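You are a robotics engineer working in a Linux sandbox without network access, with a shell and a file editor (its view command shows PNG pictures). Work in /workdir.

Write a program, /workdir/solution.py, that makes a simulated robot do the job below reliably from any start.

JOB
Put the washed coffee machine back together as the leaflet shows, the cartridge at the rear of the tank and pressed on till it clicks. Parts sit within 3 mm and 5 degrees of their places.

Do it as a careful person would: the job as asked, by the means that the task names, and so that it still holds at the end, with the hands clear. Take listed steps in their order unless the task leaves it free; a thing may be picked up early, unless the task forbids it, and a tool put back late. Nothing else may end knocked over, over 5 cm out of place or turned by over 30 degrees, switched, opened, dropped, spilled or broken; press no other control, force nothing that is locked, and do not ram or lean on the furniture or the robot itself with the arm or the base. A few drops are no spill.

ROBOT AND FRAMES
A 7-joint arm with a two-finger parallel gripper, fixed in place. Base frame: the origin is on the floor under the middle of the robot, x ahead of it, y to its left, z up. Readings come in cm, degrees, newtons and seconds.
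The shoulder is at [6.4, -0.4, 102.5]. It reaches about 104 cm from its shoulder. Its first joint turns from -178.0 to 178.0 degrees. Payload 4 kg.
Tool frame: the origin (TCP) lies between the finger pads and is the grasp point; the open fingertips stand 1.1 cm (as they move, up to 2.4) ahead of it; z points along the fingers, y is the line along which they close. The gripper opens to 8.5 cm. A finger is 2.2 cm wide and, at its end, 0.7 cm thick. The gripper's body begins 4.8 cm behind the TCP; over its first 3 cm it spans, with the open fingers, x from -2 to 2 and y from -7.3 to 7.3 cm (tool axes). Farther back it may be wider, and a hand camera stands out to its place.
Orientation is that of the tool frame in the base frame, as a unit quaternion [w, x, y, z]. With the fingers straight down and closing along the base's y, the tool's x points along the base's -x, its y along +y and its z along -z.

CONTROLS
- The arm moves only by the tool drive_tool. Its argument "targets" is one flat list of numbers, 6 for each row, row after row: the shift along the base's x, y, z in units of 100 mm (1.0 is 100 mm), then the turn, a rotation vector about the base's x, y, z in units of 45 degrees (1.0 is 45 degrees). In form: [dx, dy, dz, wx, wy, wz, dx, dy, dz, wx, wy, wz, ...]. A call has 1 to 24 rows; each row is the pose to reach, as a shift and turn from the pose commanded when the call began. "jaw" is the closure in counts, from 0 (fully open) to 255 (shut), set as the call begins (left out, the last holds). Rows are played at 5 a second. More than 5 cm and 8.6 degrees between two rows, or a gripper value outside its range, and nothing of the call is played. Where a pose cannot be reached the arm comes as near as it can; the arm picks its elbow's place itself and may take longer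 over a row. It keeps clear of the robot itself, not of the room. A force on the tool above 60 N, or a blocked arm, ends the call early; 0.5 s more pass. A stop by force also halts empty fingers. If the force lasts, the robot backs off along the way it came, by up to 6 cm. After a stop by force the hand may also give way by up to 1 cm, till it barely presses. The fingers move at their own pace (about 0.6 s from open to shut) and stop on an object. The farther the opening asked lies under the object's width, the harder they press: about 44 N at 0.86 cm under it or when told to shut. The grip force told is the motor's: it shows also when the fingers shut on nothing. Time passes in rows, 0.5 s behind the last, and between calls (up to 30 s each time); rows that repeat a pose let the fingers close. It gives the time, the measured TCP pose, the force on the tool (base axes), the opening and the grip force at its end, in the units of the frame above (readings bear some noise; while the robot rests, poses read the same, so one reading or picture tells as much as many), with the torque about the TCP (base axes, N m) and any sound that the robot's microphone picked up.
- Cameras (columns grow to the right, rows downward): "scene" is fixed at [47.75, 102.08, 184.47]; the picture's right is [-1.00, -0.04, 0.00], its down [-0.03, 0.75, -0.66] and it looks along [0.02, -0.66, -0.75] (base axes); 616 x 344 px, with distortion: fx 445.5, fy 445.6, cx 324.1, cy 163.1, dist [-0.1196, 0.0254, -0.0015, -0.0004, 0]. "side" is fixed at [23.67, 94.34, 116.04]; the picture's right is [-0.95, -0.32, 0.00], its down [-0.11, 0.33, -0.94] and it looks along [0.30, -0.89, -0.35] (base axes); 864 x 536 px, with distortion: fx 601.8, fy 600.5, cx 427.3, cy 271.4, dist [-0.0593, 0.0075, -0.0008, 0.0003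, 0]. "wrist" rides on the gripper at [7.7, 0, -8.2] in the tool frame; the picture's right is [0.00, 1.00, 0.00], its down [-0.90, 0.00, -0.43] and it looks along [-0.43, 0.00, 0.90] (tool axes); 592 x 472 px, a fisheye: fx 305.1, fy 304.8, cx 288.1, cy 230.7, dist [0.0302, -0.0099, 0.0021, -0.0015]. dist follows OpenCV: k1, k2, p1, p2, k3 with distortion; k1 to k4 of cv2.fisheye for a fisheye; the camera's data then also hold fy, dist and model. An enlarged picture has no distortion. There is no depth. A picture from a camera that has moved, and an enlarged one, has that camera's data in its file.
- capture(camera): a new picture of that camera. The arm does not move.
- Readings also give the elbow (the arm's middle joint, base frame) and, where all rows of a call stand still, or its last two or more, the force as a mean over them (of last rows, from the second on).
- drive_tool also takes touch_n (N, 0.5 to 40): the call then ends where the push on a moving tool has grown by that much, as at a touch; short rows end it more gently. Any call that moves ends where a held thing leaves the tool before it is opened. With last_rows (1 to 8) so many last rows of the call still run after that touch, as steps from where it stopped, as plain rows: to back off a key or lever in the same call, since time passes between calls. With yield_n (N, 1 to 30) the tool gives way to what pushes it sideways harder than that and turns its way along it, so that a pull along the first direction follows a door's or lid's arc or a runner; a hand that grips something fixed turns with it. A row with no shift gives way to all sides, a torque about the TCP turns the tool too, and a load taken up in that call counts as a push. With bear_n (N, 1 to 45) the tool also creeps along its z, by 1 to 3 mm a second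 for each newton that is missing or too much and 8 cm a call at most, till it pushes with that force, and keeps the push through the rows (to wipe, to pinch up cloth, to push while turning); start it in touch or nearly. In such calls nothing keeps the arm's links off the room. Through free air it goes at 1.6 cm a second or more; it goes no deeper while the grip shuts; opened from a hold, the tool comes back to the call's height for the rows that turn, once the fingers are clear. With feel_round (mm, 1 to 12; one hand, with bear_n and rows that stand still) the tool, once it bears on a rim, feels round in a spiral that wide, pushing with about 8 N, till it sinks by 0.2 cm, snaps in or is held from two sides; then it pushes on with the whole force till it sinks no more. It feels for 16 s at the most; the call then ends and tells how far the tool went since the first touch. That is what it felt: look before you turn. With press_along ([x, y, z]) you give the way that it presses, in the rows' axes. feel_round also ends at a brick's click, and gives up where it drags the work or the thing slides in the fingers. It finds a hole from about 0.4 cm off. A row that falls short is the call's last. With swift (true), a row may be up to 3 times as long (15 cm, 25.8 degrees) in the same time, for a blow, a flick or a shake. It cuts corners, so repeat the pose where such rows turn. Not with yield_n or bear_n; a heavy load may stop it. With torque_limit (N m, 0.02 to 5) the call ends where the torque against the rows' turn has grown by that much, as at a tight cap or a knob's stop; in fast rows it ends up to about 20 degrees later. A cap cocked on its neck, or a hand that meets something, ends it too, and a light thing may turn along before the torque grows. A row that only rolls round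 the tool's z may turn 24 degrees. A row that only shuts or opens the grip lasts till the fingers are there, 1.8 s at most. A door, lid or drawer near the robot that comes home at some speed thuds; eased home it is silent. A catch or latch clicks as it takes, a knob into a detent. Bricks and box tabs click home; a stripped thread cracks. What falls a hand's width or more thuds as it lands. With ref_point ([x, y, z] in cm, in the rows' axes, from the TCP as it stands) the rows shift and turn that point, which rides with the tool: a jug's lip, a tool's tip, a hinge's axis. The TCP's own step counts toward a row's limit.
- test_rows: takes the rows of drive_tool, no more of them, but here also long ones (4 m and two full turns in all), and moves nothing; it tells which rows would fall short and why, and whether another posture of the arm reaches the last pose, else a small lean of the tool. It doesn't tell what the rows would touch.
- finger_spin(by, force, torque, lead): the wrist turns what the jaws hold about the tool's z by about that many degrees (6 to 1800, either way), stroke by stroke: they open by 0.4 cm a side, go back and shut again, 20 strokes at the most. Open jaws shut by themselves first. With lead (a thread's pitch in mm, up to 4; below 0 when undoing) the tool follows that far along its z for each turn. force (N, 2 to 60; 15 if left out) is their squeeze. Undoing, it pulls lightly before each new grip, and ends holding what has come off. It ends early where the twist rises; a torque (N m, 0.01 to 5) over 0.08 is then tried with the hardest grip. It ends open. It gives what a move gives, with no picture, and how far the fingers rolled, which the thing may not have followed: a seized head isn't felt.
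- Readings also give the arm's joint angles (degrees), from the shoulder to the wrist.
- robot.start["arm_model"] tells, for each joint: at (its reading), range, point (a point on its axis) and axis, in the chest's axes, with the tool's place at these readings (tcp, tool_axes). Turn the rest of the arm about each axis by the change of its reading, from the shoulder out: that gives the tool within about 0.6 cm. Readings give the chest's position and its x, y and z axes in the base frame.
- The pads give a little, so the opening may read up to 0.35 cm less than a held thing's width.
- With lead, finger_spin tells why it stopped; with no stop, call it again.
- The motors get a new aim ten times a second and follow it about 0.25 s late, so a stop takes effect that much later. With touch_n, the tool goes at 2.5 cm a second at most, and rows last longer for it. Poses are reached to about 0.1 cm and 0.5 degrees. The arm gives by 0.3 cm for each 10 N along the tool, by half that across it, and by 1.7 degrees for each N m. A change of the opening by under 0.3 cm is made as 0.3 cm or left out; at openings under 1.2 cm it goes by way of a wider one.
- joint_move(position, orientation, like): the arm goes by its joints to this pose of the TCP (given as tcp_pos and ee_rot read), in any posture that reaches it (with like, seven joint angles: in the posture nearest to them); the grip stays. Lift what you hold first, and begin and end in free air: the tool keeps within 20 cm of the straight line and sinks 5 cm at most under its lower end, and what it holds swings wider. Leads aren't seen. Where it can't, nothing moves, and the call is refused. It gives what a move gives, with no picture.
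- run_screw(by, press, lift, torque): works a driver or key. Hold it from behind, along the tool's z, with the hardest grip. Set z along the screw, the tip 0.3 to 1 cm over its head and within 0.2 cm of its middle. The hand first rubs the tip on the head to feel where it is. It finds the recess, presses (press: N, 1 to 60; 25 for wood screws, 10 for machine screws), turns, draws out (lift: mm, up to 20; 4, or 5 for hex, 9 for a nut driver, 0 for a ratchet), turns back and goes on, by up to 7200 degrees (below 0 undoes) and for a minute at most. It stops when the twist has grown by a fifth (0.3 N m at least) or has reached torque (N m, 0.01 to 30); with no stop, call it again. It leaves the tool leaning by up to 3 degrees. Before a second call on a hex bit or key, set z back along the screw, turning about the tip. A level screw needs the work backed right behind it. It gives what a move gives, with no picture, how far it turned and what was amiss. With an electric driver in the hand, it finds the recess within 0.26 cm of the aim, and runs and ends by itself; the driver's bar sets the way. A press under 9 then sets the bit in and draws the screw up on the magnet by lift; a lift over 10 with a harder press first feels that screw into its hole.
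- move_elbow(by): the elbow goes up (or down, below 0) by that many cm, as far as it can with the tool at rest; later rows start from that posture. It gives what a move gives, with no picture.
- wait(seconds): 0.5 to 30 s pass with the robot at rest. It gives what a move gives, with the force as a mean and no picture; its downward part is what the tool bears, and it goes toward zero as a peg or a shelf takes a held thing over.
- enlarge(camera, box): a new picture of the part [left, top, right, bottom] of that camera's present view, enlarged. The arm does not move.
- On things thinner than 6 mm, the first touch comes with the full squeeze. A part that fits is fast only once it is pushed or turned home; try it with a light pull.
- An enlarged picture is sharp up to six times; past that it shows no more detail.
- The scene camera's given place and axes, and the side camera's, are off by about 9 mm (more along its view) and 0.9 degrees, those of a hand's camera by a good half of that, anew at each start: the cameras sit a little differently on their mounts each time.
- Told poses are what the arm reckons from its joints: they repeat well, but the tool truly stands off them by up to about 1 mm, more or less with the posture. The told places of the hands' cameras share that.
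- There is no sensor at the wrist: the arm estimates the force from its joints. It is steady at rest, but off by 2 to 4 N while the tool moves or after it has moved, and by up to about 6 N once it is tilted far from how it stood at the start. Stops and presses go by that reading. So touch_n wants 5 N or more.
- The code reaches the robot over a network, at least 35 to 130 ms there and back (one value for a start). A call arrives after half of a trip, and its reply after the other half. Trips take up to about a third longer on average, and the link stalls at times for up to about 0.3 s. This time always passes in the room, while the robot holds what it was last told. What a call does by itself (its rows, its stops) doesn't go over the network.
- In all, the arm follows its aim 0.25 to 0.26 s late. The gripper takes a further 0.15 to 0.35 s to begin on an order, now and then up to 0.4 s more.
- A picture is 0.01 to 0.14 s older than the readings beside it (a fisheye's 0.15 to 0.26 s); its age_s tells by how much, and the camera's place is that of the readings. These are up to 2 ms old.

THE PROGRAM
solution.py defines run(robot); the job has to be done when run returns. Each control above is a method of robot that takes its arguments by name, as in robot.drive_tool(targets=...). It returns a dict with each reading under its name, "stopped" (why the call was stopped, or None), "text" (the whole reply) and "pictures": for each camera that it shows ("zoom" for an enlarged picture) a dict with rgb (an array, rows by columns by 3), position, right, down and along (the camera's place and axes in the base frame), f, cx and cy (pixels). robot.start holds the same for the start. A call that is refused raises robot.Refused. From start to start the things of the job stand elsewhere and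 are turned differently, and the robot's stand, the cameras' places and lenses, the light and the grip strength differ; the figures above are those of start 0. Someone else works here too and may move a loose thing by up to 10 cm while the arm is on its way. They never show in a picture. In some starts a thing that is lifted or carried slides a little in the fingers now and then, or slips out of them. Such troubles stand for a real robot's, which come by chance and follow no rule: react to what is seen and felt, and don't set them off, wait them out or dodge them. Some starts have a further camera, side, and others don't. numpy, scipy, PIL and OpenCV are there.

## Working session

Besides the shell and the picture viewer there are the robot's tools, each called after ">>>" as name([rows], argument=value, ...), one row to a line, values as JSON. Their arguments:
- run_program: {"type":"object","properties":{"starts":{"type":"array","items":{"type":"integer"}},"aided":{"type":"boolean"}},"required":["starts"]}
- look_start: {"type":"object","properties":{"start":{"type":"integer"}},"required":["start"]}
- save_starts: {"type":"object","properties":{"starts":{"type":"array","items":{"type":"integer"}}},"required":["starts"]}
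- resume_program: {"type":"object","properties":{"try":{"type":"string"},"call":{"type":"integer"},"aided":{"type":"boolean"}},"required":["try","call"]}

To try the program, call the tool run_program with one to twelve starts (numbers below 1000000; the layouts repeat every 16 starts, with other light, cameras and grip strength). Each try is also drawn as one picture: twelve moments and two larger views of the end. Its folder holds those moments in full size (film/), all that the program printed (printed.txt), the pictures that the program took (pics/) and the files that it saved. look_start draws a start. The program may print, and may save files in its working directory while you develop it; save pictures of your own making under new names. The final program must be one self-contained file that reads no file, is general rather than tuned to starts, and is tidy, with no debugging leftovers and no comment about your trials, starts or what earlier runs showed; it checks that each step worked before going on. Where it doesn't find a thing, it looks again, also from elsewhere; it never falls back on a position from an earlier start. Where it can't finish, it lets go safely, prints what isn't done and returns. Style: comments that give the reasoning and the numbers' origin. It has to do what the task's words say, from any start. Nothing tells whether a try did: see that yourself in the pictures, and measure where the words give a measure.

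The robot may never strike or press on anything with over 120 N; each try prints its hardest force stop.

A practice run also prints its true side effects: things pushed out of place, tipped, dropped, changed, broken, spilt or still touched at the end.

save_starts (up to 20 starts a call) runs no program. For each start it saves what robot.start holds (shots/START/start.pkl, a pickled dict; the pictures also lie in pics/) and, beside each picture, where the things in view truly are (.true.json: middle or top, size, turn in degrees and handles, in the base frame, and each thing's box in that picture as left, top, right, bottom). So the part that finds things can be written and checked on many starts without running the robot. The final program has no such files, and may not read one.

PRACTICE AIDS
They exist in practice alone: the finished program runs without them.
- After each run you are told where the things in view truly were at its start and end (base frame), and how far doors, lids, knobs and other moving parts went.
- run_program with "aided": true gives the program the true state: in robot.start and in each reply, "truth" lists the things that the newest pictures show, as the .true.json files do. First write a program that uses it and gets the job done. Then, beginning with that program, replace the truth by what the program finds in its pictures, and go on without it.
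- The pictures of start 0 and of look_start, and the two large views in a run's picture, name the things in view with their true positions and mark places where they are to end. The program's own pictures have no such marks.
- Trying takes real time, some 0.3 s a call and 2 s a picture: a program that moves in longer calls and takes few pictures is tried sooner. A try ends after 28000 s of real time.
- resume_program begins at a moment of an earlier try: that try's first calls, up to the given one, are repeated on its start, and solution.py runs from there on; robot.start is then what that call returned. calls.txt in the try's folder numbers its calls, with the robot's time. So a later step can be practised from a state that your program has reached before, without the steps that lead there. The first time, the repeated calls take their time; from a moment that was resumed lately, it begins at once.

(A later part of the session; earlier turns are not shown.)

```bash
cd /workdir; W=200 ./lg 025_start1055 500 700 'enlarge|capture' | head -150
```

```text
[ 500 1029.0] view 500
[ 500 1029.0] > refit_held
[ 500 1029.0] fit scoop sup 0.62 n 102 moved [ 0.01 -0.01 0.01] [-0.01 0.07 -0.21]
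[ 500 1029.0] fit scoop sup 0.70 n 111 moved [0.01 0.03 0.14] [ 0. 0.56 -0.98]
[ 500 1029.0] < refit_held True scoop: d[ 0.15 0.01 -0.11] yaw -0.2 tilt 89.6/90 (0.0s)
[ 500 1029.0] < take scoop: d[ 0.15 0.01 -0.11] yaw -0.2 tilt 89.6/90; machine: d[ 0.44 -0.05 -0.22] yaw 0.2 tilt 0.0/0 (5.3s)
[ 500 1029.0] > put scoop
[ 500 1029.0] > next_step
[ 500 1029.0] < next_step block[40f0.5 c1.1] block[40f1.0 c1.2] machine[40 c2.4] grips [0. 0.08 3.91]a0w0.8/c0.0 [ 0. -0.39 3.82]a180w0.8/c2.5 (2.3s)
[ 500 1029.0] > travel
[ 501 1036.8] . drive 9 [ 66.41 22.54 108.01] F [ 1.6 1.5 -1.7] w 0.8 q [ 6 25 -2 118 42 -45 -5] 
[ 502 1038.6] . drive 2 [ 66.42 22.5 109.05] F [ 0.2 -0.1 -2.8] w 0.8 q [ 5 24 -2 117 44 -43 -7] 
[ 503 1040.7] . joint 0 [ 64.18 23.94 108.86] F [-0.5 0.2 -1.5] w 0.8 q [ 14 17 -1 115 44 -22 -1] 
[ 504 1042.6] . joint 0 [ 62.05 25.17 108.79] F [ 0.5 1.8 -0.4] w 0.8 q [ 23 13 -2 110 43 1 7] 
[ 505 1044.4] . joint 0 [ 59.96 26.51 108.62] F [2.1 2.2 0.3] w 0.8 q [ 33 14 -1 103 44 23 12] 
[ 506 1046.2] . joint 0 [ 57.74 27.8 108.51] F [ 0.5 -0.5 -0.8] w 0.8 q [40 17 -2 94 42 43 22] 
[ 507 1048.7] . joint 0 [ 53.43 30.31 108.31] F [ 0.2 -1.4 -0.8] w 0.8 q [50 29 -2 72 39 78 42] 
[ 508 1051.1] . joint 0 [ 49.4 32.7 108.19] F [ 0.3 -1.3 -1.1] w 0.8 q [ 55 46 -2 43 37 110 66] 
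[ 509 1051.1] view 509
[ 509 1051.1] fit machine sup 0.84 n 318 moved [-0.34 0.07 -0. ] [-0. -0. -0.03]
[ 509 1051.1] fit outlet arm sup 0.72 n 35 moved [-0.03 -0.02 0. ] [-0. -0. 0.08]
[ 510 1061.8] . drive 9 {'touch_n': 12.0} [49.41 32.68 83.96] F [ 0.6 -1.1 1.1] w 0.8 q [54 58 -1 66 34 82 48] 
[ 510 1061.8] > line_up scoop
[ 511 1061.8] view 511
[ 511 1061.8] > refit_held
[ 511 1061.8] fit scoop sup 0.80 n 91 moved [-0.01 -0. -0. ] [ 0.08 -0.04 -0.04]
[ 511 1061.8] fit scoop sup 0.81 n 92 moved [-0.01 -0.03 -0.02] [ 0.59 0.06 -0.23]
[ 511 1061.8] < refit_held True scoop: d[-0.03 -0.13 -0.18] yaw -0.9 tilt 0.4/1 (0.0s)
[ 511 1061.8] > refit block
[ 511 1061.8] fit block sup 0.77 n 291 moved [-0.03 -0.02 0. ] [-0. 0. 0.22]
[ 511 1061.8] fit block sup 0.77 n 289 moved [-0.03 -0.02 0. ] [-0. 0. 0.21]
[ 511 1061.8] < refit 0.07309307152826794 (0.1s)
[ 511 1061.8] < line_up None scoop: d[-0.03 -0.13 -0.18] yaw -0.9 tilt 0.4/1; machine: d[ 0.44 -0.05 -0.22] yaw 0.2 tilt 0.0/0 (0.1s)
[ 512 1063.2] . drive 3 [49.41 32.69 83.98] F [ 0.6 -1.1 1.1] w 0.8 q [54 58 -1 65 34 82 48] 
[ 512 1063.2] > lower scoop
[ 513 1066.5] . drive 14 {'touch_n': 7.0} [49.4 32.61 80.96] F [ 0.1 -1.5 1.3] w 0.8 q [55 60 -1 66 35 79 45] 
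[ 514 1068.9] . drive 9 {'touch_n': 7.0} [49.45 32.68 80.41] F [-1.5 -0.6 0.8] w 0.8 q [55 61 -1 66 35 79 45] 
[ 514 1068.9] < lower 0 (0.0s)
[ 514 1068.9] > let_go
[ 515 1071.0] . drive 5 {'jaw': 126} [49.45 32.68 80.42] F [-1.49 -0.58 0.85] w 4.32 q [55 61 -1 66 35 79 45] 
[ 516 1073.4] . drive 9 [47.81 36.18 85.05] F [-0.5 -0.2 0.4] w 4.32 q [58 60 -2 59 34 87 48] 
[ 517 1073.4] view 517
[ 517 1073.4] > refit scoop
[ 517 1073.4] fit scoop sup 0.76 n 191 moved [ 0.46 -0.48 -0.03] [8.09 6.75 2.76]
[ 517 1073.4] fit scoop sup 0.76 n 191 moved [ 0.46 -0.47 -0.03] [8.12 6.77 2.75]
[ 517 1073.4] < refit 1.5642787765940902 scoop: d[ 0.03 -0.12 -0.2 ] yaw 0.0 tilt 10.5/11 (0.1s)
[ 517 1073.4] < put scoop: d[ 0.03 -0.12 -0.2 ] yaw 0.0 tilt 10.5/11; machine: d[ 0.44 -0.05 -0.22] yaw 0.2 tilt 0.0/0 (6.9s)
[ 517 1073.4] > take scoop
[ 517 1073.4] > next_step
[ 517 1073.4] < next_step block[13 c0.0] block[10 c0.0] block[40f1.0 c1.2] machine[40 c2.4] grips [0.35 0. 6.78]a-90w1.8/c0.0 [ 0. -0.39 3.82]a180w0.8/c2.5 (2.9s)
[ 517 1073.4] > travel
[ 518 1077.7] . drive 3 [47.81 36.21 90.8 ] F [ 2. -1.1 0.9] w 4.32 q [58 56 -2 56 34 93 51] 
[ 519 1080.8] . joint 0 [50.83 28.66 91.17] F [ 0.8 0.4 -0.3] w 4.32 q [ 27 32 0 90 -13 51 8] 
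[ 520 1082.7] . drive 5 {'jaw': 99} [50.79 28.7 91.12] F [ 1.64 -0.06 -0.57] w 5.24 q [ 27 32 0 90 -13 51 8] 
[ 521 1082.7] view 521
[ 521 1082.7] > refit block
[ 521 1082.7] fit block sup 0.74 n 393 moved [ 0.05 0.14 -0. ] [ 0. 0. -0.18]
[ 521 1082.7] fit block sup 0.74 n 393 moved [ 0.05 0.14 -0. ] [ 0. 0. -0.18]
[ 521 1082.7] < refit 0.18229292165156183 (0.1s)
[ 522 1082.7] view 522
[ 522 1082.7] fit outlet arm sup 0.67 n 59 moved [ 0.09 -0.01 0. ] [-0. 0. -0.67]
[ 523 1084.6] . drive 3 {'touch_n': 12.0} [50.78 28.73 89.12] F [1.2 0.3 0.9] w 5.24 q [ 26 34 0 92 -14 48 9] 
[ 524 1084.6] view 524
[ 524 1084.6] > refit scoop
[ 524 1084.6] fit scoop sup 0.61 n 82 moved [-0.01 -0. -0. ] [ 0.49 0.01 -0.05]
[ 524 1084.6] fit scoop sup 0.63 n 82 moved [-0.01 -0. -0. ] [ 0.48 0.02 -0.12]
[ 524 1084.6] fit scoop sup 0.63 n 81 moved [ 0.4 0.12 -0. ] [-1.48 6.52 -0.1 ]
[ 524 1084.6] fit scoop sup 0.62 n 82 moved [ 0.02 -0.02 -0.01] [ 0.72 0.45 -0.09]
[ 524 1084.6] fit scoop sup 0.60 n 82 moved [-0.18 -0.37 0. ] [ 6.31 -2.76 -0.06]
[ 524 1084.6] fit scoop sup 0.22 n 116 moved [ 0.27 0.29 -0.1 ] [ -5.52 3.39 -10.98]
[ 524 1084.6] fit scoop sup 0.10 n 117 moved [-0.24 -0.12 0.01] [ 2.62 -4.78 -9.84]
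[ 524 1084.6] fit scoop sup 0.07 n 131 moved [-0.03 0.07 -0.02] [-2.18 2.28 8.52]
[ 524 1084.6] fit scoop sup 0.07 n 135 moved [-0.11 0.13 -0.04] [-1.28 -1.82 -4.13]
[ 524 1084.6] fit scoop sup 0.11 n 128 moved [0.26 0.16 0.02] [-1.57 4.46 5.92]
[ 524 1084.6] fit scoop sup 0.07 n 132 moved [-0.17 0.04 -0.02] [-0.68 -2.66 0.14]
[ 524 1084.6] fit scoop sup 0.57 n 103 moved [ 0.14 0.01 -0.02] [0.42 2.37 0. ]
[ 524 1084.6] fit scoop sup 0.61 n 83 moved [-0.19 0.04 0. ] [ 1.28 -2.01 -0.47]
[ 524 1084.6] fit scoop sup 0.61 n 81 moved [-0. 0.16 0.01] [-1.53 0.28 0.46]
[ 524 1084.6] fit scoop sup 0.57 n 103 moved [-0.01 -0.19 -0.02] [ 2.25 -0.38 -0.64]
[ 524 1084.6] fit scoop sup 0.15 n 119 moved [-0.35 -0.07 0.05] [-1.27 -6.71 0.75]
[ 524 1084.6] fit scoop sup 0.13 n 109 moved [0.18 0.27 0.05] [ -6.36 6.83 -13.9 ]
[ 524 1084.6] fit scoop sup 0.62 n 82 moved [ 0.62 0. -0.01] [0.64 9.9 0.01]
[ 524 1084.6] fit scoop sup 0.21 n 104 moved [-0.07 0.22 0.04] [-5.5 -0.4 -6.5]
[ 524 1084.6] fit scoop sup 0.62 n 82 moved [ 0.27 0.14 -0. ] [ 0.49 -0.16 29.73]
[ 524 1084.6] fit scoop sup 0.19 n 83 moved [ 0.11 -0.3 -0.04] [ 2.74 1.91 -8.45]
[ 524 1084.6] < refit 0.05296741600320016 scoop: d[ 0.06 0.02 -0.2 ] yaw -0.2 tilt 10.9/11 (0.4s)
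[ 525 1088.0] . drive 12 {'touch_n': 7.0} [50.94 29.57 85.63] F [ 1. 1. -1.2] w 5.24 q [ 26 37 -2 93 -15 43 10] 
[ 526 1088.0] view 526
[ 526 1088.0] > refit scoop
[ 526 1088.0] fit scoop sup 0.76 n 86 moved [ 0. 0. -0.] [ 0.36 -0.02 -0.19]
[ 526 1088.0] fit scoop sup 0.76 n 86 moved [ 0. 0. -0.] [ 0.36 -0.03 -0.2 ]
[ 526 1088.0] < refit 0.03796119180102402 scoop: d[ 0.06 0.02 -0.2 ] yaw -0.4 tilt 11.2/11 (0.0s)
[ 527 1090.7] . drive 10 {'touch_n': 7.0} [51.12 30.1 83.3 ] F [ 2.3 -0.4 -0.3] w 5.24 q [ 26 40 -2 94 -15 39 10] 
[ 528 1092.7] . drive 5 {'jaw': 237} [51.14 30.11 83.32] F [ 2.02 -0.07 0.08] w 1.8 q [ 26 40 -2 94 -15 39 10] 
[ 529 1095.1] . drive 7 {'touch_n': 20} [51.09 30.09 87.3 ] F [ 1.6 -2.1 -0.4] w 1.8 q [ 26 36 -2 92 -14 45 9] 
[ 530 1095.1] view 530
[ 530 1095.1] > refit_held
[ 530 1095.1] fit scoop sup 0.80 n 110 moved [ 0.03 -0.03 -0.01] [-0.12 -0.01 0.01]
[ 530 1095.1] fit scoop sup 0.80 n 109 moved [ 0.04 -0.04 -0. ] [-0.39 0.24 -0.18]
[ 530 1095.1] < refit_held True scoop: d[ 0.03 -0.04 -0.23] yaw -0.3 tilt 11.3/11 (0.0s)
[ 530 1095.1] < take scoop: d[ 0.03 -0.04 -0.23] yaw -0.3 tilt 11.3/11; machine: d[ 0.44 -0.05 -0.22] yaw 0.2 tilt 0.0/0 (3.8s)
[ 530 1095.1] > put scoop
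[ 530 1095.1] > next_step
[ 530 1095.1] < next_step block[10 c0.0] block[40f1.0 c1.2] machine[40 c2.4] grips [0.44 0.04 6.87]a-90w1.8/c0.0 [ 0. -0.39 3.82]a180w0.8/c2.5 (2.4s)
[ 530 1095.1] > travel
[ 531 1099.5] . joint 0 [50.09 31.31 87.43] F [ 2.3 -1. -0.6] w 1.8 q [ 36 35 0 93 3 42 -14] 
[ 532 1099.5] view 532
[ 532 1099.5] > refit block
[ 532 1099.5] fit block sup 0.81 n 339 moved [-0.02 -0.14 -0. ] [-0. 0. -0.07]
[ 532 1099.5] fit block sup 0.80 n 338 moved [-0.02 -0.14 -0. ] [-0. 0. -0.07]
[ 532 1099.5] < refit 0.15603722621441676 (0.1s)
[ 533 1099.5] view 533
[ 533 1099.5] fit outlet arm sup 0.71 n 55 moved [-0.04 -0.08 0. ] [-0. 0. -0.04]
[ 534 1100.6] . drive 1 {'touch_n': 12.0} [50.17 31.39 87.48] F [ 1.5 -1.2 0.1] w 1.8 q [ 36 35 0 93 4 42 -14] 
[ 534 1100.6] > line_up scoop
[ 535 1100.6] view 535
[ 535 1100.6] > refit_held
[ 535 1100.6] fit scoop sup 0.79 n 107 moved [ 0.01 0.01 -0. ] [ 0.05 0.07 -0.02]
[ 535 1100.6] fit scoop sup 0.78 n 106 moved [0.02 0.02 0.02] [ 0.04 0.26 -0.16]
[ 535 1100.6] < refit_held True scoop: d[ 0.09 -0.07 -0.24] yaw 0.2 tilt 0.4/0 (0.0s)
[ 535 1100.6] > refit block
[ 535 1100.6] fit block sup 0.84 n 485 moved [ 0.05 0.01 -0. ] [-0. 0. -0.09]
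[ 535 1100.6] fit block sup 0.84 n 488 moved [ 0.05 0.01 -0. ] [-0. 0. -0.09]
[ 535 1100.6] < refit 0.07057914305281188 (0.1s)
[ 535 1100.6] < line_up None scoop: d[ 0.09 -0.07 -0.24] yaw 0.2 tilt 0.4/0; machine: d[ 0.44 -0.05 -0.22] yaw 0.2 tilt 0.0/0 (0.1s)
[ 536 1101.9] . drive 3 [50.06 31.15 87.47] F [ 0.2 -1.4 0.9] w 1.8 q [ 36 34 0 94 3 42 -14] 
[ 536 1101.9] > lower scoop
[ 537 1105.7] . drive 16 {'touch_n': 7.0} [50.16 31.2 83.93] F [ 1.4 0.6 -0.9] w 1.8 q [ 36 38 0 95 4 37 -14] 
[ 538 1108.1] . drive 9 {'touch_n': 7.0} [50.14 31.22 83.46] F [ 2.2 0.4 -0.9] w 1.8 q [ 36 38 0 96 3 36 -14] TOUCH@9
[ 538 1108.1] < lower 0 (0.0s)
[ 538 1108.1] > let_go
[ 539 1110.2] . drive 5 {'jaw': 96} [50.14 31.22 83.46] F [ 2.23 0.38 -0.88] w 5.36 q [ 36 38 0 96 3 36 -14] 
[ 540 1112.6] . drive 9 [49.23 30.79 89.41] F [ 1.8 1.3 -1.1] w 5.36 q [ 36 32 -1 94 3 44 -14] 
[ 541 1112.6] view 541
[ 541 1112.6] > refit scoop
[ 541 1112.6] fit scoop sup 0.73 n 76 moved [-0.03 0.03 0. ] [-0.03 -0.24 0.1 ]
[ 541 1112.6] fit scoop sup 0.73 n 75 moved [-0.03 0.03 0. ] [-0.02 -0.24 0.09]
[ 541 1112.6] < refit 0.06437051429533892 scoop: d[ 0.12 -0.1 -0.16] yaw -0.2 tilt 0.2/0 (0.0s)
[ 541 1112.6] < put scoop: d[ 0.12 -0.1 -0.16] yaw -0.2 tilt 0.2/0; machine: d[ 0.44 -0.05 -0.22] yaw 0.2 tilt 0.0/0 (2.9s)
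[ 541 1112.6] > take scoop
[ 541 1112.6] > next_step
[ 541 1112.6] < next_step block[40f1.0 c1.2] machine[40 c2.4] grips [ 0. -0.39 3.82]a180w0.8/c2.5 (0.7s)
[ 541 1112.6] > travel
[ 542 1114.7] . drive 3 [49.19 30.76 93.47] F [ 0.9 1. -1.1] w 5.36 q [ 36 29 -1 91 3 51 -14] 
[ 543 1117.8] . joint 0 [52.58 25.89 93.76] F [ 2.2 1.4 -1.4] w 5.36 q [ 8 42 0 78 -39 76 -58] 
[ 544 1119.7] . drive 5 {'jaw': 129} [52.56 25.89 93.75] F [ 2.21 1.43 -1.47] w 4.16 q [ 8 42 0 78 -39 76 -58] 
[ 545 1119.7] view 545
[ 545 1119.7] > refit block
[ 545 1119.7] fit block sup 0.86 n 414 moved [-0.14 0.12 -0. ] [0. 0. 0.16]
[ 545 1119.7] fit block sup 0.86 n 415 moved [-0.14 0.12 -0. ] [0. 0. 0.17]
```

```bash
cd /workdir; cat dev/t_track.py | head -40; python3 dev/t_track.py 025_start1055 scoop | tail -40; cat dev/spy.py
```

```text
"""t_track RUN word : the truth of a thing whenever it changes"""
import sys
from t_lineup import *
d=pickle.load(open('/workdir/runs/%s/shots.pkl'%sys.argv[1],'rb'))
last=None
for n in sorted(d['shots']) if isinstance(d['shots'],dict) else [s['n'] for s in d['shots']]:
    v,s,nx=getview(d,n)
    now={k:(tuple(np.round(t['centre'],1).tolist()),t.get('yaw'),t.get('tilt')) for k,t in s['things'].items() if any(w in k for w in sys.argv[2:]) and k in s['fresh']}
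    if now and now!=last: print(n,s['held'],now); last=now
3 None {'coffee scoop': ((40.4, 20.0, 74.9), -49.0, 90)}
472 scoop {'coffee scoop': ((40.4, 20.0, 76.1), -49.0, 90)}
478 scoop {'coffee scoop': ((59.5, 22.4, 91.5), -45.0, 90)}
480 scoop {'coffee scoop': ((59.5, 22.4, 76.1), -45.0, 90)}
486 None {'coffee scoop': ((59.5, 22.4, 74.9), -45.0, 90)}
500 scoop {'coffee scoop': ((59.5, 22.4, 76.1), -45.0, 90)}
509 scoop {'coffee scoop': ((50.1, 31.3, 107.2), 25.0, 0)}
511 scoop {'coffee scoop': ((50.1, 31.3, 83.0), 26.0, 1)}
517 None {'coffee scoop': ((50.5, 30.8, 79.0), 28.0, 11)}
530 scoop {'coffee scoop': ((50.5, 30.8, 83.0), 28.0, 11)}
532 scoop {'coffee scoop': ((50.0, 31.3, 83.0), 25.0, 0)}
535 scoop {'coffee scoop': ((50.1, 31.4, 83.1), 25.0, 0)}
541 None {'coffee scoop': ((50.0, 31.3, 79.0), 25.0, 0)}
554 scoop {'coffee scoop': ((49.9, 31.6, 83.1), 56.0, 8)}
562 scoop {'coffee scoop': ((77.4, 11.6, 104.1), 32.0, 6)}
563 scoop {'coffee scoop': ((77.4, 11.6, 104.2), 32.0, 6)}
565 scoop {'coffee scoop': ((77.1, 11.8, 85.6), 37.0, 3)}
567 scoop {'coffee scoop': ((76.7, 11.9, 85.5), 36.0, 3)}
573 None {'coffee scoop': ((76.7, 11.7, 81.3), 35.0, 0)}
579 None {'coffee scoop': ((76.7, 11.7, 81.3), 36.0, 0)}
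import pickle, time as _time, traceback
np.set_printoptions(suppress=True, precision=2, linewidth=200)
class Spy:
    def __init__(s, r):
        s.r = r; s.start = r.start; s.Refused = r.Refused; s.n = 0; s.t = r.start.get('time_s', 0)
        s.things = {t['name']: t for t in r.start.get('truth', []) or []}; s.fresh = set(); s.log = open('log.txt', 'w'); s.depth = 0
    def say(s, *a):
        _print(f'[{s.n:4d} {s.t:6.1f}]', ' ' * s.depth + ' '.join(str(x) for x in a), file=s.log, flush=True)
    def __getattr__(s, k):
        f = getattr(s.r, k)
        def g(**kw):
            try: rep = f(**kw)
            except Exception as e:
                s.n += 1; s.say('REFUSED', k, e); raise
            s.n += 1; s.t = rep.get('time_s', s.t)
            if rep.get('truth') and k in ('enlarge', 'capture'):
                s.fresh = {t['name'] for t in rep['truth']}
                for t in rep['truth']: s.things[t['name']] = t
            if k not in ('enlarge', 'capture'):
                o = {a: b for a, b in kw.items() if a not in ('targets', 'position', 'orientation', 'like')}
                snd = [(a, b) for a, b in rep.items() if 'sound' in a or 'hear' in a]
                s.say('.', k[:5], len(kw.get('targets', [])) // 6, o or '', np.array(rep['tcp_pos']), 'F', np.array(rep.get('mean force', rep['contact_force'])), 'w', rep['gripper_width'],
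                      'q', np.round(rep['joint angles']).astype(int), rep['stopped'] or '', snd or '')
                if rep.get('heard') and rep['heard'] != 'snap': print('HEARD', s.n, rep['heard'], JOB.held)
            return rep
        return g
SPY = None; JOB = None; SHOTS = []
def errors(names):
    out = []
    tp = truth_poses([t for n, t in SPY.things.items() if n in SPY.fresh])
    for n in names:
        pose = JOB.in_hand()[0][1] if n == JOB.held else JOB.scene.poses.get(n)
        if pose is None or n not in tp or n in ('leaflet', 'block'): continue
        m = PARTS[n].model; t = [t for t in SPY.things.values() if TRUTH_NAMES.get(t['name']) == n][0]
        d = apply(pose, m.middle + (n == 'machine') * np.array([0, 0.2, -0.125])) - t['centre']; k = PARTS[n].turns
        yaw = (heading(pose[:3, 0]) - t['yaw'] + 180 / k) % (360 / k) - 180 / k if k else 0
        out.append(f"{n}: d{d} yaw {yaw:.1f} tilt {angle_between(pose[:3, 2], Z):.1f}/{t.get('tilt', 0)}")
    return '; '.join(out)
def state():
    return dict(poses={k: v.copy() for k, v in JOB.scene.poses.items()}, bases=dict(JOB.scene.bases), table=JOB.scene.table.copy(), mount=JOB.camera.mount.copy(), held=JOB.held, grip=JOB.grip,
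                width=JOB.width, lost=dict(JOB.lost), n=SPY.n, t=SPY.t, tool=JOB.arm.pose, angles=JOB.arm.angles, opening=JOB.arm.opening,
                extra={k: copy.deepcopy(v) for k, v in vars(JOB).items() if k not in ('arm', 'scene', 'camera', 'held', 'grip', 'width', 'lost')}, things=dict(SPY.things), fresh=set(SPY.fresh))
def traced(cls, name, after=None, keep=False):
    f = getattr(cls, name)
    def g(self, *a, **kw):
        SPY.say('>', name, *[x for x in a if isinstance(x, str)]); SPY.depth += 1; t = _time.process_time()
        if keep: SHOTS.append(dict(kind='state', what=name, args=[x for x in a if isinstance(x, str)], **state()))
        try: r = f(self, *a, **kw)
        except Exception as e:
            SPY.depth -= 1; SPY.say('<!', name, repr(e)); raise
        SPY.depth -= 1
        if after: SPY.say('<', name, after(self, r, *a), f'({_time.process_time() - t:.1f}s)')
        return r
    setattr(cls, name, g)
def describe(pl):
    out = []
    for st, g in pl.path:
        w = st.cost[:, g].argmin(); T = st.tool(w, g)
        out.append(f"{st.base or 't'}[{angle_between(T[:3,2],-Z):.0f}{'r%d'%st.ways[w][1] if st.ways[w][1] else ''}{'f%.1f'%st.ways[w][2] if st.ways[w][2] else ''} c{st.cost[w,g]:.1f}]")
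    gs = [g for _, g in pl.path[::2]]
    return ' '.join(out) + ' grips ' + ' '.join(f'{apply(pl.grips[g],(0,0,fingertip(pl.widths[g])))}a{heading(pl.grips[g][:3,1]):.0f}w{pl.widths[g]:.1f}/c{pl.costs[g]:.1f}' for g in gs)
_fit = fit
def fit(views, guesses, others, *a, **kw):
    before = [g.pose.copy() for g in guesses]
    _fit(views, guesses, others, *a, **kw)
    names = {id(p.model): n for n, p in PARTS.items()}
    for g, b in zip(guesses, before):
        m = g.bodies[0][0]
        SPY.say('fit', names.get(id(m)), f'sup {g.support:.2f} n {g.count} moved', apply(g.pose, m.middle) - apply(b, m.middle), rotvec(g.pose @ inv(b)))
_view = Camera.view
def view(self, *a):
    v = _view(self, *a)
    if SHOTS and 'after' not in SHOTS[-1]: pass
    SHOTS.append(dict(state(), kind='view', jpg=cv2.imencode('.png', v.rgb)[1], told=v.told, f=v.f, centre=v.centre))
    SPY.say('view', SPY.n); return v
Camera.view = view
_init = Job.__init__
def init(self, robot):
    global JOB
    JOB = self; _init(self, robot)
Job.__init__ = init
traced(Planner, 'next_step', lambda s, r, *a: describe(s))
traced(Job, 'survey', lambda s, r: 'mount ' + str(s.camera.mount[:3, 3]) + str(rotvec(s.camera.mount)) + f' h {s.scene.height:.2f} lost {list(s.lost)}')
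for _n in ('take', 'put'): traced(Job, _n, lambda s, r, n, *a: errors([n, 'machine']), True)
for _n in ('refit', 'line_up', 'measure', 'sits', 'tell_ends', 'find', 'find_in_holder', 'settle'): traced(Job, _n, lambda s, r, n, *a: f'{r} ' + errors(dict.fromkeys([n, PARTS[n].carrier] if s.held == n else [n])))
traced(Job, 'refit_held', lambda s, r, *a: f'{r} ' + errors([s.held]))
for _n in ('lower', 'press'): traced(Job, _n, lambda s, r, *a: r)
for _n in ('travel', 'calibrate', 'let_go', 'review', 'straighten'): traced(Job, _n)
def verdict():
    """true end places against the seats (needs aided)"""
    if not SPY.things: return ''
    for cam in ('wrist', 'scene'): SPY.capture(camera=cam)
    T = {TRUTH_NAMES.get(k): t for k, t in SPY.things.items()}
    m = T['machine']; M = shift(m['centre']) @ turn(Z, m['yaw']) @ shift(-PARTS['machine'].model.middle - [0, 0.2, -0.125]); out = []
    for n in ORDER:
        p = PARTS[n]; t = T.get(n)
        if t is None: out.append(n + ' ?'); continue
        d = apply(inv(M), t['centre']) - apply(p.seat, p.model.middle); k = p.turns
        yaw = (t['yaw'] - m['yaw'] + 180 / k) % (360 / k) - 180 / k if k else 0
        if np.linalg.norm(d) > 0.22 or abs(yaw) > 2.5 or t.get('tilt', 0) > 2: out.append(f"{n} {d} yaw {yaw:.0f} tilt {t.get('tilt')}")
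    return 'OFF: ' + '; '.join(out)
_print = print
def print(*a):
    if SPY: SPY.say('PRINT', *a)
    _print(f'[{SPY.n}]' if SPY else '', *a)
_run = run
def run(robot):
    global SPY
    SPY = Spy(robot)
    try:
        if 'RESUME' in globals():
            first = pickle.loads(RESUME); SPY.start = first['start']; st = first['state']; SPY.n = st['n']; SPY.things = st['things']
            def survey(self):
                self.arm.note(SPY.drive_tool(targets=[0.0] * 6)); self.scene.poses, self.scene.bases = st['poses'], st['bases']; self.scene.table[:] = st['table']; self.camera.mount = st['mount']
                self.held, self.grip, self.width, self.lost = st['held'], st['grip'], st['width'], st['lost']; vars(self).update(st['extra'])
            Job.survey = survey
        _run(SPY)
    except Exception:
        SPY.say(traceback.format_exc()); print(traceback.format_exc()[-400:])
    finally:
        if JOB is not None and hasattr(JOB, 'lost'): SHOTS.append(dict(kind='state', what='end', args=[], **state()))
        pickle.dump(dict(shots=SHOTS, start={k: v for k, v in SPY.start.items()}), open('shots.pkl', 'wb'))
        try: print(verdict())
        except Exception as e: print('verdict', repr(e))
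        print('calls', SPY.n, 'time', SPY.t, 'cpu', round(_time.process_time()))Traceback (most recent call last):
  File "/workdir/dev/t_track.py", line 7, in <module>
    v,s,nx=getview(d,n)
           ~~~~~~~^^^^^
  File "/workdir/dev/show.py", line 9, in getview
    i=[k for k,s in enumerate(d['shots']) if s['kind']=='view' and s['n']==n][0]; s=d['shots'][i]; nx=d['shots'][min(i+1,len(d['shots'])-1)]
      ~~~~~~~~~~~~~~~~~~~~~~~~~~~~~~~~~~~~~~~~~~~~~~~~~~~~~~~~~~~~~~~~~~~~~~~^^^
IndexError: list index out of range
```

```bash
cd /workdir; W=170 ./lg 025_start1055 545 600 'enlarge|capture|fit scoop sup 0\.[0-3]' | head -130
```

```text
[ 545 1119.7] view 545
[ 545 1119.7] > refit block
[ 545 1119.7] fit block sup 0.86 n 414 moved [-0.14 0.12 -0. ] [0. 0. 0.16]
[ 545 1119.7] fit block sup 0.86 n 415 moved [-0.14 0.12 -0. ] [0. 0. 0.17]
[ 545 1119.7] < refit 0.2122618002183079 (0.1s)
[ 546 1119.7] view 546
[ 547 1124.5] . drive 5 {'touch_n': 12.0} [52.48 25.96 84.47] F [ 2.8 -0.6 -1.1] w 4.16 q [ 8 50 -1 83 -41 67 -50] 
[ 548 1124.5] view 548
[ 548 1124.5] > refit scoop
[ 548 1124.5] fit scoop sup 0.87 n 143 moved [ 0.02 -0.03 0.01] [-1.58 -0.51 0.5 ]
[ 548 1124.5] fit scoop sup 0.79 n 142 moved [-0. 0.03 0. ] [-0.96 0.45 -6.36]
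[ 548 1124.5] < refit 0.18069360648323718 scoop: d[-0. -0.01 -0.16] yaw 0.5 tilt 1.8/0 (0.1s)
[ 549 1127.6] . drive 12 {'touch_n': 7.0} [51.51 28.09 81.88] F [ 0.7 -1.8 -1.4] w 4.16 q [ 10 51 -2 85 -42 62 -50] 
[ 550 1127.6] view 550
[ 550 1127.6] > refit scoop
[ 550 1127.6] fit scoop sup 0.79 n 139 moved [-0.1 0.24 -0.02] [-3.18 -2.15 -7.75]
[ 550 1127.6] fit scoop sup 0.78 n 140 moved [-0.12 0.26 -0.02] [-3.79 -2.47 -6.24]
[ 550 1127.6] < refit 0.9725217274920079 scoop: d[-0.1 0.22 -0.18] yaw -7.3 tilt 5.6/0 (0.0s)
[ 551 1130.5] . drive 11 {'touch_n': 7.0} [50.46 29.82 80.06] F [ 2.3 0.3 -2.2] w 4.16 q [ 14 49 -1 93 -46 50 -52] 
[ 552 1132.7] . drive 5 {'jaw': 255} [50.46 29.81 80.07] F [ 2.26 0.38 -2.17] w 0.8 q [ 14 49 -1 93 -46 50 -52] 
[ 553 1135.1] . drive 7 {'touch_n': 20} [50.46 29.81 84.11] F [ 1.3 -0.2 -1.3] w 0.8 q [ 14 45 0 92 -44 54 -56] 
[ 554 1135.1] view 554
[ 554 1135.1] > refit_held
[ 554 1135.1] fit scoop sup 0.73 n 104 moved [ 0.01 0. -0. ] [-0.06 0.08 -0.04]
[ 554 1135.1] fit scoop sup 0.75 n 104 moved [-0.01 0.09 -0.1 ] [ 0.42 0.47 -0.23]
[ 554 1135.1] < refit_held True scoop: d[ 0.03 -0.07 -0.24] yaw -38.3 tilt 5.6/8 (0.0s)
[ 554 1135.1] < take scoop: d[ 0.03 -0.07 -0.24] yaw -38.3 tilt 5.6/8; machine: d[ 0.44 -0.05 -0.22] yaw 0.2 tilt 0.0/0 (1.3s)
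[ 554 1135.1] > put scoop
[ 554 1135.1] > next_step
[ 554 1135.1] < next_step machine[40 c2.5] grips [-0. -0.33 3.85]a-180w0.8/c0.0 (0.1s)
[ 554 1135.1] > travel
[ 555 1139.1] . drive 2 [50.43 29.78 87.24] F [ 2.1 1.1 -2.3] w 0.8 q [ 15 42 1 91 -43 58 -59] 
[ 556 1143.1] . drive 3 [50.49 29.75 93.3 ] F [ 2.5 0.7 -1.4] w 0.8 q [ 16 36 2 87 -40 64 -65] 
[ 557 1147.0] . joint 0 [55.8 25.94 91.9 ] F [ 2.6 -0.4 -1.8] w 0.8 q [ 8 42 0 81 -40 66 -65] 
[ 558 1151.0] . drive 3 [55.78 25.98 99.36] F [0. 2.1 0.4] w 0.8 q [ 9 37 1 75 -38 75 -72] 
[ 559 1154.8] . joint 0 [61.12 22.12 97.85] F [-0.2 -0.3 -2.6] w 0.8 q [ 3 43 0 67 -38 77 -72] 
[ 560 1158.5] . drive 3 [ 61.01 22.14 105.25] F [-1.1 -0.3 -1.9] w 0.8 q [ 4 40 0 59 -38 86 -79] 
[ 561 1163.3] . joint 0 [ 77.12 9.64 104.99] F [ 0.9 -1.5 -1.4] w 0.8 q [ -8 60 2 21 -42 95 -90] 
[ 562 1163.3] view 562
[ 562 1163.3] > refit machine
[ 562 1163.3] fit machine sup 0.70 n 1314 moved [-0.47 0.11 -0. ] [0. 0. 0.01]
[ 562 1163.3] fit machine sup 0.70 n 1315 moved [-0.47 0.11 -0. ] [0. 0. 0.01]
[ 562 1163.3] < refit 0.49244494501637287 machine: d[-0.04 0.07 -0.22] yaw 0.3 tilt 0.0/0 (0.7s)
[ 563 1163.3] view 563
[ 564 1172.4] . drive 7 {'touch_n': 12.0} [77.07 9.83 86.41] F [ 0.7 0.4 -0.9] w 0.8 q [ -8 73 1 26 -41 87 -79] 
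[ 564 1172.4] > line_up scoop
[ 565 1172.4] view 565
[ 565 1172.4] > refit_held
[ 565 1172.4] fit scoop sup 0.76 n 88 moved [0.01 0. 0. ] [-0.01 0.13 -0.05]
[ 565 1172.4] fit scoop sup 0.78 n 87 moved [ 0.02 -0. 0.02] [-0.37 0.39 -0.28]
[ 565 1172.4] < refit_held True scoop: d[ 0.04 -0.06 -0.26] yaw -38.6 tilt 0.3/3 (0.0s)
[ 565 1172.4] > refit machine
[ 565 1172.4] fit machine sup 0.78 n 624 moved [0.06 0.15 0. ] [-0. 0. -0.33]
[ 565 1172.4] fit machine sup 0.78 n 627 moved [0.06 0.15 0. ] [-0. 0. -0.35]
[ 565 1172.4] < refit 0.2583758232704497 machine: d[ 0.02 0.22 -0.22] yaw -0.1 tilt 0.0/0 (0.4s)
[ 565 1172.4] < line_up None scoop: d[ 0.04 -0.06 -0.26] yaw -38.6 tilt 0.3/3; machine: d[ 0.02 0.22 -0.22] yaw -0.1 tilt 0.0/0 (0.5s)
[ 566 1174.1] . drive 3 [76.69 9.95 86.36] F [-0.6 -0.8 -1.5] w 0.8 q [ -8 71 1 31 -41 85 -77] 
[ 566 1174.1] > line_up scoop
[ 567 1174.1] view 567
[ 567 1174.1] > refit_held
[ 567 1174.1] fit scoop sup 0.75 n 88 moved [ 0. -0. -0.01] [-0.13 0.11 -0.03]
[ 567 1174.1] fit scoop sup 0.78 n 87 moved [ 0.01 -0.04 0.02] [-1.28 0.3 -0.19]
[ 567 1174.1] < refit_held True scoop: d[ 0.08 -0.03 -0.21] yaw -38.2 tilt 0.2/3 (0.0s)
[ 567 1174.1] > refit machine
[ 567 1174.1] fit machine sup 0.80 n 591 moved [ 0. -0.09 -0. ] [ 0. 0. -0.16]
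[ 567 1174.1] fit machine sup 0.80 n 596 moved [ 0. -0.1 -0. ] [ 0. 0. -0.12]
[ 567 1174.1] < refit 0.13879328088835566 machine: d[ 0.03 0.13 -0.22] yaw -0.2 tilt 0.0/0 (0.4s)
[ 567 1174.1] < line_up None scoop: d[ 0.08 -0.03 -0.21] yaw -38.2 tilt 0.2/3; machine: d[ 0.03 0.13 -0.22] yaw -0.2 tilt 0.0/0 (0.5s)
[ 568 1175.8] . drive 3 [76.68 9.96 86.32] F [-0.2 -1.9 -0.3] w 0.8 q [ -8 71 1 30 -41 86 -78] 
[ 568 1175.8] > lower scoop
[ 569 1179.5] . drive 16 {'touch_n': 7.0} [76.59 9.89 82.71] F [ 1.3 -0.7 -1.2] w 0.8 q [ -8 73 1 33 -41 82 -74] 
[ 570 1181.9] . drive 9 {'touch_n': 7.0} [76.64 9.87 82.08] F [ 1.4 -0.5 0. ] w 0.8 q [ -8 73 1 33 -42 81 -74] 
[ 570 1181.9] < lower 0 (0.0s)
[ 570 1181.9] > let_go
[ 571 1183.9] . drive 5 {'jaw': 210} [76.63 9.87 82. ] F [ 0.95 -0.53 -2.38] w 1.44 q [ -8 74 1 33 -42 81 -74] 
[ 572 1185.6] . drive 6 [76.59 7.88 84.22] F [ 0.4 -1.1 -2.3] w 1.44 q [-10 73 1 31 -41 85 -75] 
[ 572 1185.6] < put scoop: d[ 0.03 -0.08 -4.42] yaw -38.2 tilt 0.0/3; machine: d[ 0.03 0.13 -0.22] yaw -0.2 tilt 0.0/0 (20.5s)
[ 572 1185.6] > sits scoop
[ 573 1185.6] view 573
[ 573 1185.6] > measure scoop
[ 573 1185.6] > settle scoop
[ 573 1185.6] fit scoop sup 0.65 n 75 moved [-0.01 0.05 -0. ] [-0.64 -0.05 0.49]
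[ 573 1185.6] fit scoop sup 0.65 n 76 moved [-0.01 0.03 0. ] [-0.39 -0.12 -0.81]
[ 573 1185.6] fit scoop sup 0.64 n 79 moved [-0.02 -0.14 0.01] [1.7 0.22 4.02]
[ 573 1185.6] fit scoop sup 0.66 n 72 moved [0.01 0.04 0. ] [-0.51 0.12 -0.48]
[ 573 1185.6] fit scoop sup 0.65 n 75 moved [0.35 0.03 0.02] [-0.38 4.21 -0.04]
[ 573 1185.6] fit scoop sup 0.52 n 69 moved [ 0.1 0.12 -0.01] [-1.46 1.3 0.42]
[ 573 1185.6] fit scoop sup 0.66 n 76 moved [-0.01 -0.08 -0. ] [ 0.97 -0.05 0.91]
[ 573 1185.6] fit scoop sup 0.69 n 78 moved [-0. 0.05 0. ] [-0.53 0.32 13.94]
[ 573 1185.6] < settle 0 scoop: d[ 0.03 0.12 -0.22] yaw -37.2 tilt 0.0/0 (0.2s)
[ 573 1185.6] fit scoop sup 0.67 n 73 moved [-0.01 -0.01 -0.13] [0.05 0.17 0.6 ]
[ 573 1185.6] fit scoop sup 0.66 n 74 moved [-0.01 0.1 -0.19] [-0.65 0.24 1.13]
[ 573 1185.6] fit scoop sup 0.43 n 93 moved [-0.07 -0.19 -0.09] [ 1.28 -0.35 1.34]
[ 573 1185.6] fit scoop sup 0.53 n 83 moved [0.24 0.06 0.03] [-0.05 3.08 -2.18]
[ 573 1185.6] fit scoop sup 0.66 n 69 moved [-0.01 0.22 -0.17] [-1.32 0.13 0.52]
[ 573 1185.6] fit scoop sup 0.62 n 70 moved [ 0. 0.16 -0.28] [-0.98 0.83 2.55]
[ 573 1185.6] fit scoop sup 0.70 n 72 moved [-0. 0.06 0.1 ] [-0.61 0.49 1.81]
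[ 573 1185.6] fit scoop sup 0.65 n 87 moved [-0.01 -0.02 0.07] [-0.14 -0.03 -0.28]
[ 573 1185.6] fit scoop sup 0.63 n 72 moved [-0. -0.09 -0.24] [0.41 0.46 0.74]
[ 573 1185.6] fit scoop sup 0.71 n 69 moved [-0. 0.02 -0.24] [0.2 0.27 2.21]
[ 573 1185.6] < measure (np.float64(0.7123227723285398), np.False_) scoop: d[ 0.02 -0.23 -0.47] yaw -35.0 tilt 4.7/0 (0.4s)
[ 573 1185.6] > travel
[ 574 1188.4] . drive 5 [75.19 8.15 99.82] F [ 1.6 -1.4 -2. ] w 1.44 q [-10 65 0 20 -41 99 -87] 
[ 575 1189.5] . drive 2 [ 74.15 8.3 102.89] F [ 2.3 0.1 -2.7] w 1.44 q [-10 62 0 21 -41 100 -89] 
[ 576 1194.8] . joint 0 [ 70.78 10.83 102.95] F [ 1.2 0.6 -0.1] w 1.44 q [ 9 42 -1 49 1 78 0] 
[ 577 1197.2] . drive 5 {'jaw': 0} [ 70.77 10.82 102.88] F [1.56 0.88 0.34] w 8.52 q [ 9 42 -1 49 1 78 0] 
[ 578 1198.3] . drive 3 {'touch_n': 12.0} [ 70.77 10.75 102.17] F [2.1 0.5 0.3] w 8.52 q [ 9 42 -1 50 1 77 0] 
[ 579 1198.3] view 579
[ 579 1198.3] > travel
[ 580 1201.4] . joint 0 [ 72.89 4.78 101.29] F [ 1.4 -0.1 -1. ] w 8.52 q [-10 51 -1 42 -31 85 -41] 
[ 581 1202.1] . drive 1 {'touch_n': 12.0} [ 72.81 4.76 101.35] F [ 2.3 0.5 -1.4] w 8.52 q [-10 50 -1 42 -31 85 -41] 
[ 582 1202.1] view 582
[ 582 1202.1] > travel
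[ 583 1203.6] . drive 3 [ 72.79 4.81 106.7 ] F [ 1.1 0.7 -2.2] w 8.52 q [-10 51 -1 32 -31 94 -46] 
[ 584 1211.7] . joint 0 [ 70.31 13.16 102.05] F [ 0.4 -0.1 0.6] w 8.52 q [20 34 0 72 25 54 99] 
[ 585 1212.5] . drive 1 {'touch_n': 12.0} [ 70.25 13.08 101.94] F [0.5 0.1 1. ] w 8.52 q [ 20 34 0 72 24 55 100] 
[ 586 1212.5] view 586
[ 586 1212.5] > refit machine
[ 586 1212.5] fit machine sup 0.59 n 3770 moved [ 0.04 -0.12 0. ] [0. 0. 0.56]
[ 586 1212.5] fit machine sup 0.59 n 3766 moved [ 0.05 -0.12 0. ] [0. 0. 0.55]
[ 586 1212.5] fit machine sup 0.60 n 3765 moved [ 0.79 -0.12 0. ] [0. 0. 0.56]
[ 586 1212.5] fit machine sup 0.59 n 3764 moved [-0.7 -0.12 0. ] [0. 0. 0.55]
[ 586 1212.5] fit machine sup 0.59 n 3765 moved [0.05 0.63 0. ] [0. 0. 0.55]
[ 586 1212.5] fit machine sup 0.59 n 3767 moved [ 0.05 -0.87 0. ] [0. 0. 0.56]
[ 586 1212.5] fit machine sup 0.59 n 3767 moved [ 0.05 -0.12 0. ] [0. 0. 2.86]
[ 586 1212.5] fit machine sup 0.59 n 3764 moved [ 0.05 -0.12 0. ] [ 0. 0. -1.73]
[ 586 1212.5] < refit 0.2886030595245247 machine: d[ 0.07 0.01 -0.22] yaw 0.3 tilt 0.0/0 (8.1s)
[ 586 1212.5] > measure scoop
[ 586 1212.5] > settle scoop
[ 586 1212.5] fit scoop sup 0.76 n 136 moved [-0.05 -0.03 -0. ] [ 0.78 0.06 26.14]
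```

```bash
cd /workdir/dev; sed -n 1,60p show.py; python3 show.py 025_start1055 550 554 565 579 582 586 -b; cd ..;  W=170 ./lg 025_start1055 586 600 'enlarge|capture|fit scoop sup 0\.[0-3]|fit machine' | head -50
```

```text
"""show.py RUN n1 n2 ... : views (by call number) with the scene as believed just after them"""
from data import *
import argparse
ap=argparse.ArgumentParser(); ap.add_argument('run'); ap.add_argument('n',nargs='+'); ap.add_argument('-c',type=int,default=3); ap.add_argument('-s',type=int,default=500); ap.add_argument('-b',action='store_true'); ap.add_argument('-p',action='store_true')
def loadrun(run):
    run=glob.glob(f'/workdir/runs/{run}*')[0] if not os.path.isdir(f'/workdir/runs/{run}') else f'/workdir/runs/{run}'
    return pickle.load(open(run+'/shots.pkl','rb'))
def getview(d,n):
    i=[k for k,s in enumerate(d['shots']) if s['kind']=='view' and s['n']==n][0]; s=d['shots'][i]; nx=d['shots'][min(i+1,len(d['shots'])-1)]
    cam=Cam(); cam.table=nx['table']; cam.mount=nx['mount']
    return mkview(dict(s,rgb=cv2.imdecode(s['jpg'],1)),cam),s,nx
def bodies_of(st,tool):
    b=[(PARTS[k].model,p) for k,p in st['poses'].items()]
    if st['held']: b.append((PARTS[st['held']].model,tool@inv(st['grip'])))
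    return b
if __name__=='__main__':
    a=ap.parse_args(); d=loadrun(a.run); ns=[]
    for x in a.n:
        if '-' in x: lo,hi=map(int,x.split('-')); ns+=[s['n'] for s in d['shots'] if s['kind']=='view' and lo<=s['n']<=hi]
        else: ns.append(int(x))
    ims=[]
    for n in ns:
        v,s,nx=getview(d,n); st=s if a.b or nx['held']!=s['held'] else nx
        b=[x for x in bodies_of(st,v.tool) if v.nears(x)]
        im=draw(v,[] if a.p else b,size=a.s); cv2.putText(im,str(n),(5,20),0,.6,(255,255,0),2); ims.append(im)
    sheet(ims,min(a.c,len(ims)))
[ 586 1212.5] view 586
[ 586 1212.5] < refit 0.2886030595245247 machine: d[ 0.07 0.01 -0.22] yaw 0.3 tilt 0.0/0 (8.1s)
[ 586 1212.5] > measure scoop
[ 586 1212.5] > settle scoop
[ 586 1212.5] fit scoop sup 0.76 n 136 moved [-0.05 -0.03 -0. ] [ 0.78 0.06 26.14]
[ 586 1212.5] < settle 0 scoop: d[ 0.12 -0.37 -0.47] yaw -35.5 tilt 4.7/0 (0.4s)
[ 586 1212.5] fit scoop sup 0.40 n 147 moved [-0. -0.03 0.08] [ 0.43 2.79 -1.26]
[ 586 1212.5] fit scoop sup 0.40 n 150 moved [-0.09 0.27 0.07] [-1.71 -0.22 1.51]
[ 586 1212.5] fit scoop sup 0.40 n 148 moved [-0.01 0.31 0.14] [-1.16 3.2 4.84]
[ 586 1212.5] fit scoop sup 0.40 n 148 moved [0.06 0.21 0.21] [-2. 4.24 -0.28]
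[ 586 1212.5] < measure (0, np.False_) scoop: d[ 0.12 -0.37 -0.47] yaw -35.5 tilt 4.7/0 (1.0s)
[ 586 1212.5] <! sits Trouble('the scoop is not in its seat')
[ 586 1212.5] PRINT Trying again: the scoop is not in its seat.
[ 586 1212.5] > travel
[ 587 1227.6] . joint 0 [ 66.54 11.77 116.92] F [ 2.4 -0.8 -1.6] w 8.52 q [10 28 2 50 -5 81 1] 
[ 588 1228.3] . drive 1 {'touch_n': 12.0} [ 66.47 11.69 116.95] F [ 2.1 -0.7 -2. ] w 8.52 q [10 28 2 50 -5 81 1] 
[ 589 1228.3] view 589
[ 589 1228.3] > find_in_holder machine
[ 589 1228.3] < find_in_holder False machine: d[ 0.07 0.01 -0.22] yaw 0.3 tilt 0.0/0 (0.0s)
[ 589 1228.3] > find machine
[ 589 1228.3] < find False machine: d[ 0.07 0.01 -0.22] yaw 0.3 tilt 0.0/0 (1.9s)
[ 589 1228.3] > travel
[ 590 1233.8] . joint 0 [ 57.67 22.13 100.87] F [ 0.5 -1.4 0.1] w 8.52 q [ 38 21 -1 101 49 42 2] 
[ 591 1234.5] . drive 1 {'touch_n': 12.0} [ 57.68 22.11 100.8 ] F [ 0.4 -1.3 0.3] w 8.52 q [ 38 21 -1 101 49 41 2] 
[ 592 1234.5] view 592
[ 592 1234.5] > travel
[ 593 1238.1] . joint 0 [54.47 8.34 92.62] F [ 1.9 -1.7 0. ] w 8.52 q [ 7 25 -2 99 -2 47 -9] 
[ 594 1241.5] . joint 0 [63.23 -1.86 98.95] F [ 3.4 -0.7 0.5] w 8.52 q [-22 29 0 96 -54 52 -18] 
[ 595 1242.3] . drive 1 {'touch_n': 12.0} [63.22 -1.69 98.94] F [ 3.3 -0.1 -0.2] w 8.52 q [-22 29 0 96 -54 52 -19] 
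[ 596 1242.3] view 596
[ 596 1242.3] > find_in_holder machine
[ 596 1242.3] < find_in_holder False machine: d[ 0.07 0.01 -0.22] yaw 0.3 tilt 0.0/0 (0.0s)
[ 596 1242.3] > find machine
[ 596 1242.3] < find True machine: d[ 0.14 -0.05 -0.22] yaw 0.3 tilt 0.0/0 (4.3s)
[ 596 1242.3] > travel
[ 597 1250.3] . joint 0 [ 70.86 10.65 106.95] F [ 1.3 -0.4 -1.8] w 8.52 q [ 9 43 0 40 0 86 1] 
[ 598 1251.0] . drive 1 {'touch_n': 12.0} [ 70.84 10.61 107.02] F [ 1.7 0.1 -1.2] w 8.52 q [ 9 42 0 41 0 85 0] 
[ 599 1251.0] view 599
[ 599 1251.0] > find_in_holder scoop
[ 599 1251.0] fit scoop sup 0.43 n 34 moved [-0.1 -0.04 0.02] [-0.62 -0.59 -1.16]
[ 599 1251.0] fit scoop sup 0.42 n 34 moved [-0.09 -0.04 0.01] [-0.61 -0.58 -1.16]
[ 599 1251.0] fit scoop sup 0.42 n 34 moved [ 0.22 -0.04 0.02] [-0.67 1.39 -1.15]
[ 599 1251.0] fit scoop sup 0.40 n 34 moved [ 0.05 -0.04 -0.01] [-0.62 0.31 -0.99]
[ 599 1251.0] fit scoop sup 0.46 n 34 moved [-0.1 0.31 0.03] [-2.26 -0.62 -1.46]
[ 599 1251.0] fit scoop sup 0.43 n 35 moved [-0.09 -0.06 -0. ] [-1.02 -0.49 -0.89]
[ 599 1251.0] fit scoop sup 0.43 n 33 moved [-0.16 -0.46 0.02] [ 2.43 -1.22 -3.76]
[ 599 1251.0] fit scoop sup 0.40 n 34 moved [-0.11 0.41 0.03] [-3.86 -0.6 -1.24]
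[ 599 1251.0] fit scoop sup 0.42 n 34 moved [-0.1 -0.05 -0.03] [-0.83 -0.59 -1.66]
[ 599 1251.0] fit scoop sup 0.42 n 33 moved [-0.06 -0.04 0. ] [-0.99 -0.22 1.64]
[ 599 1251.0] < find_in_holder False (0.3s)
```

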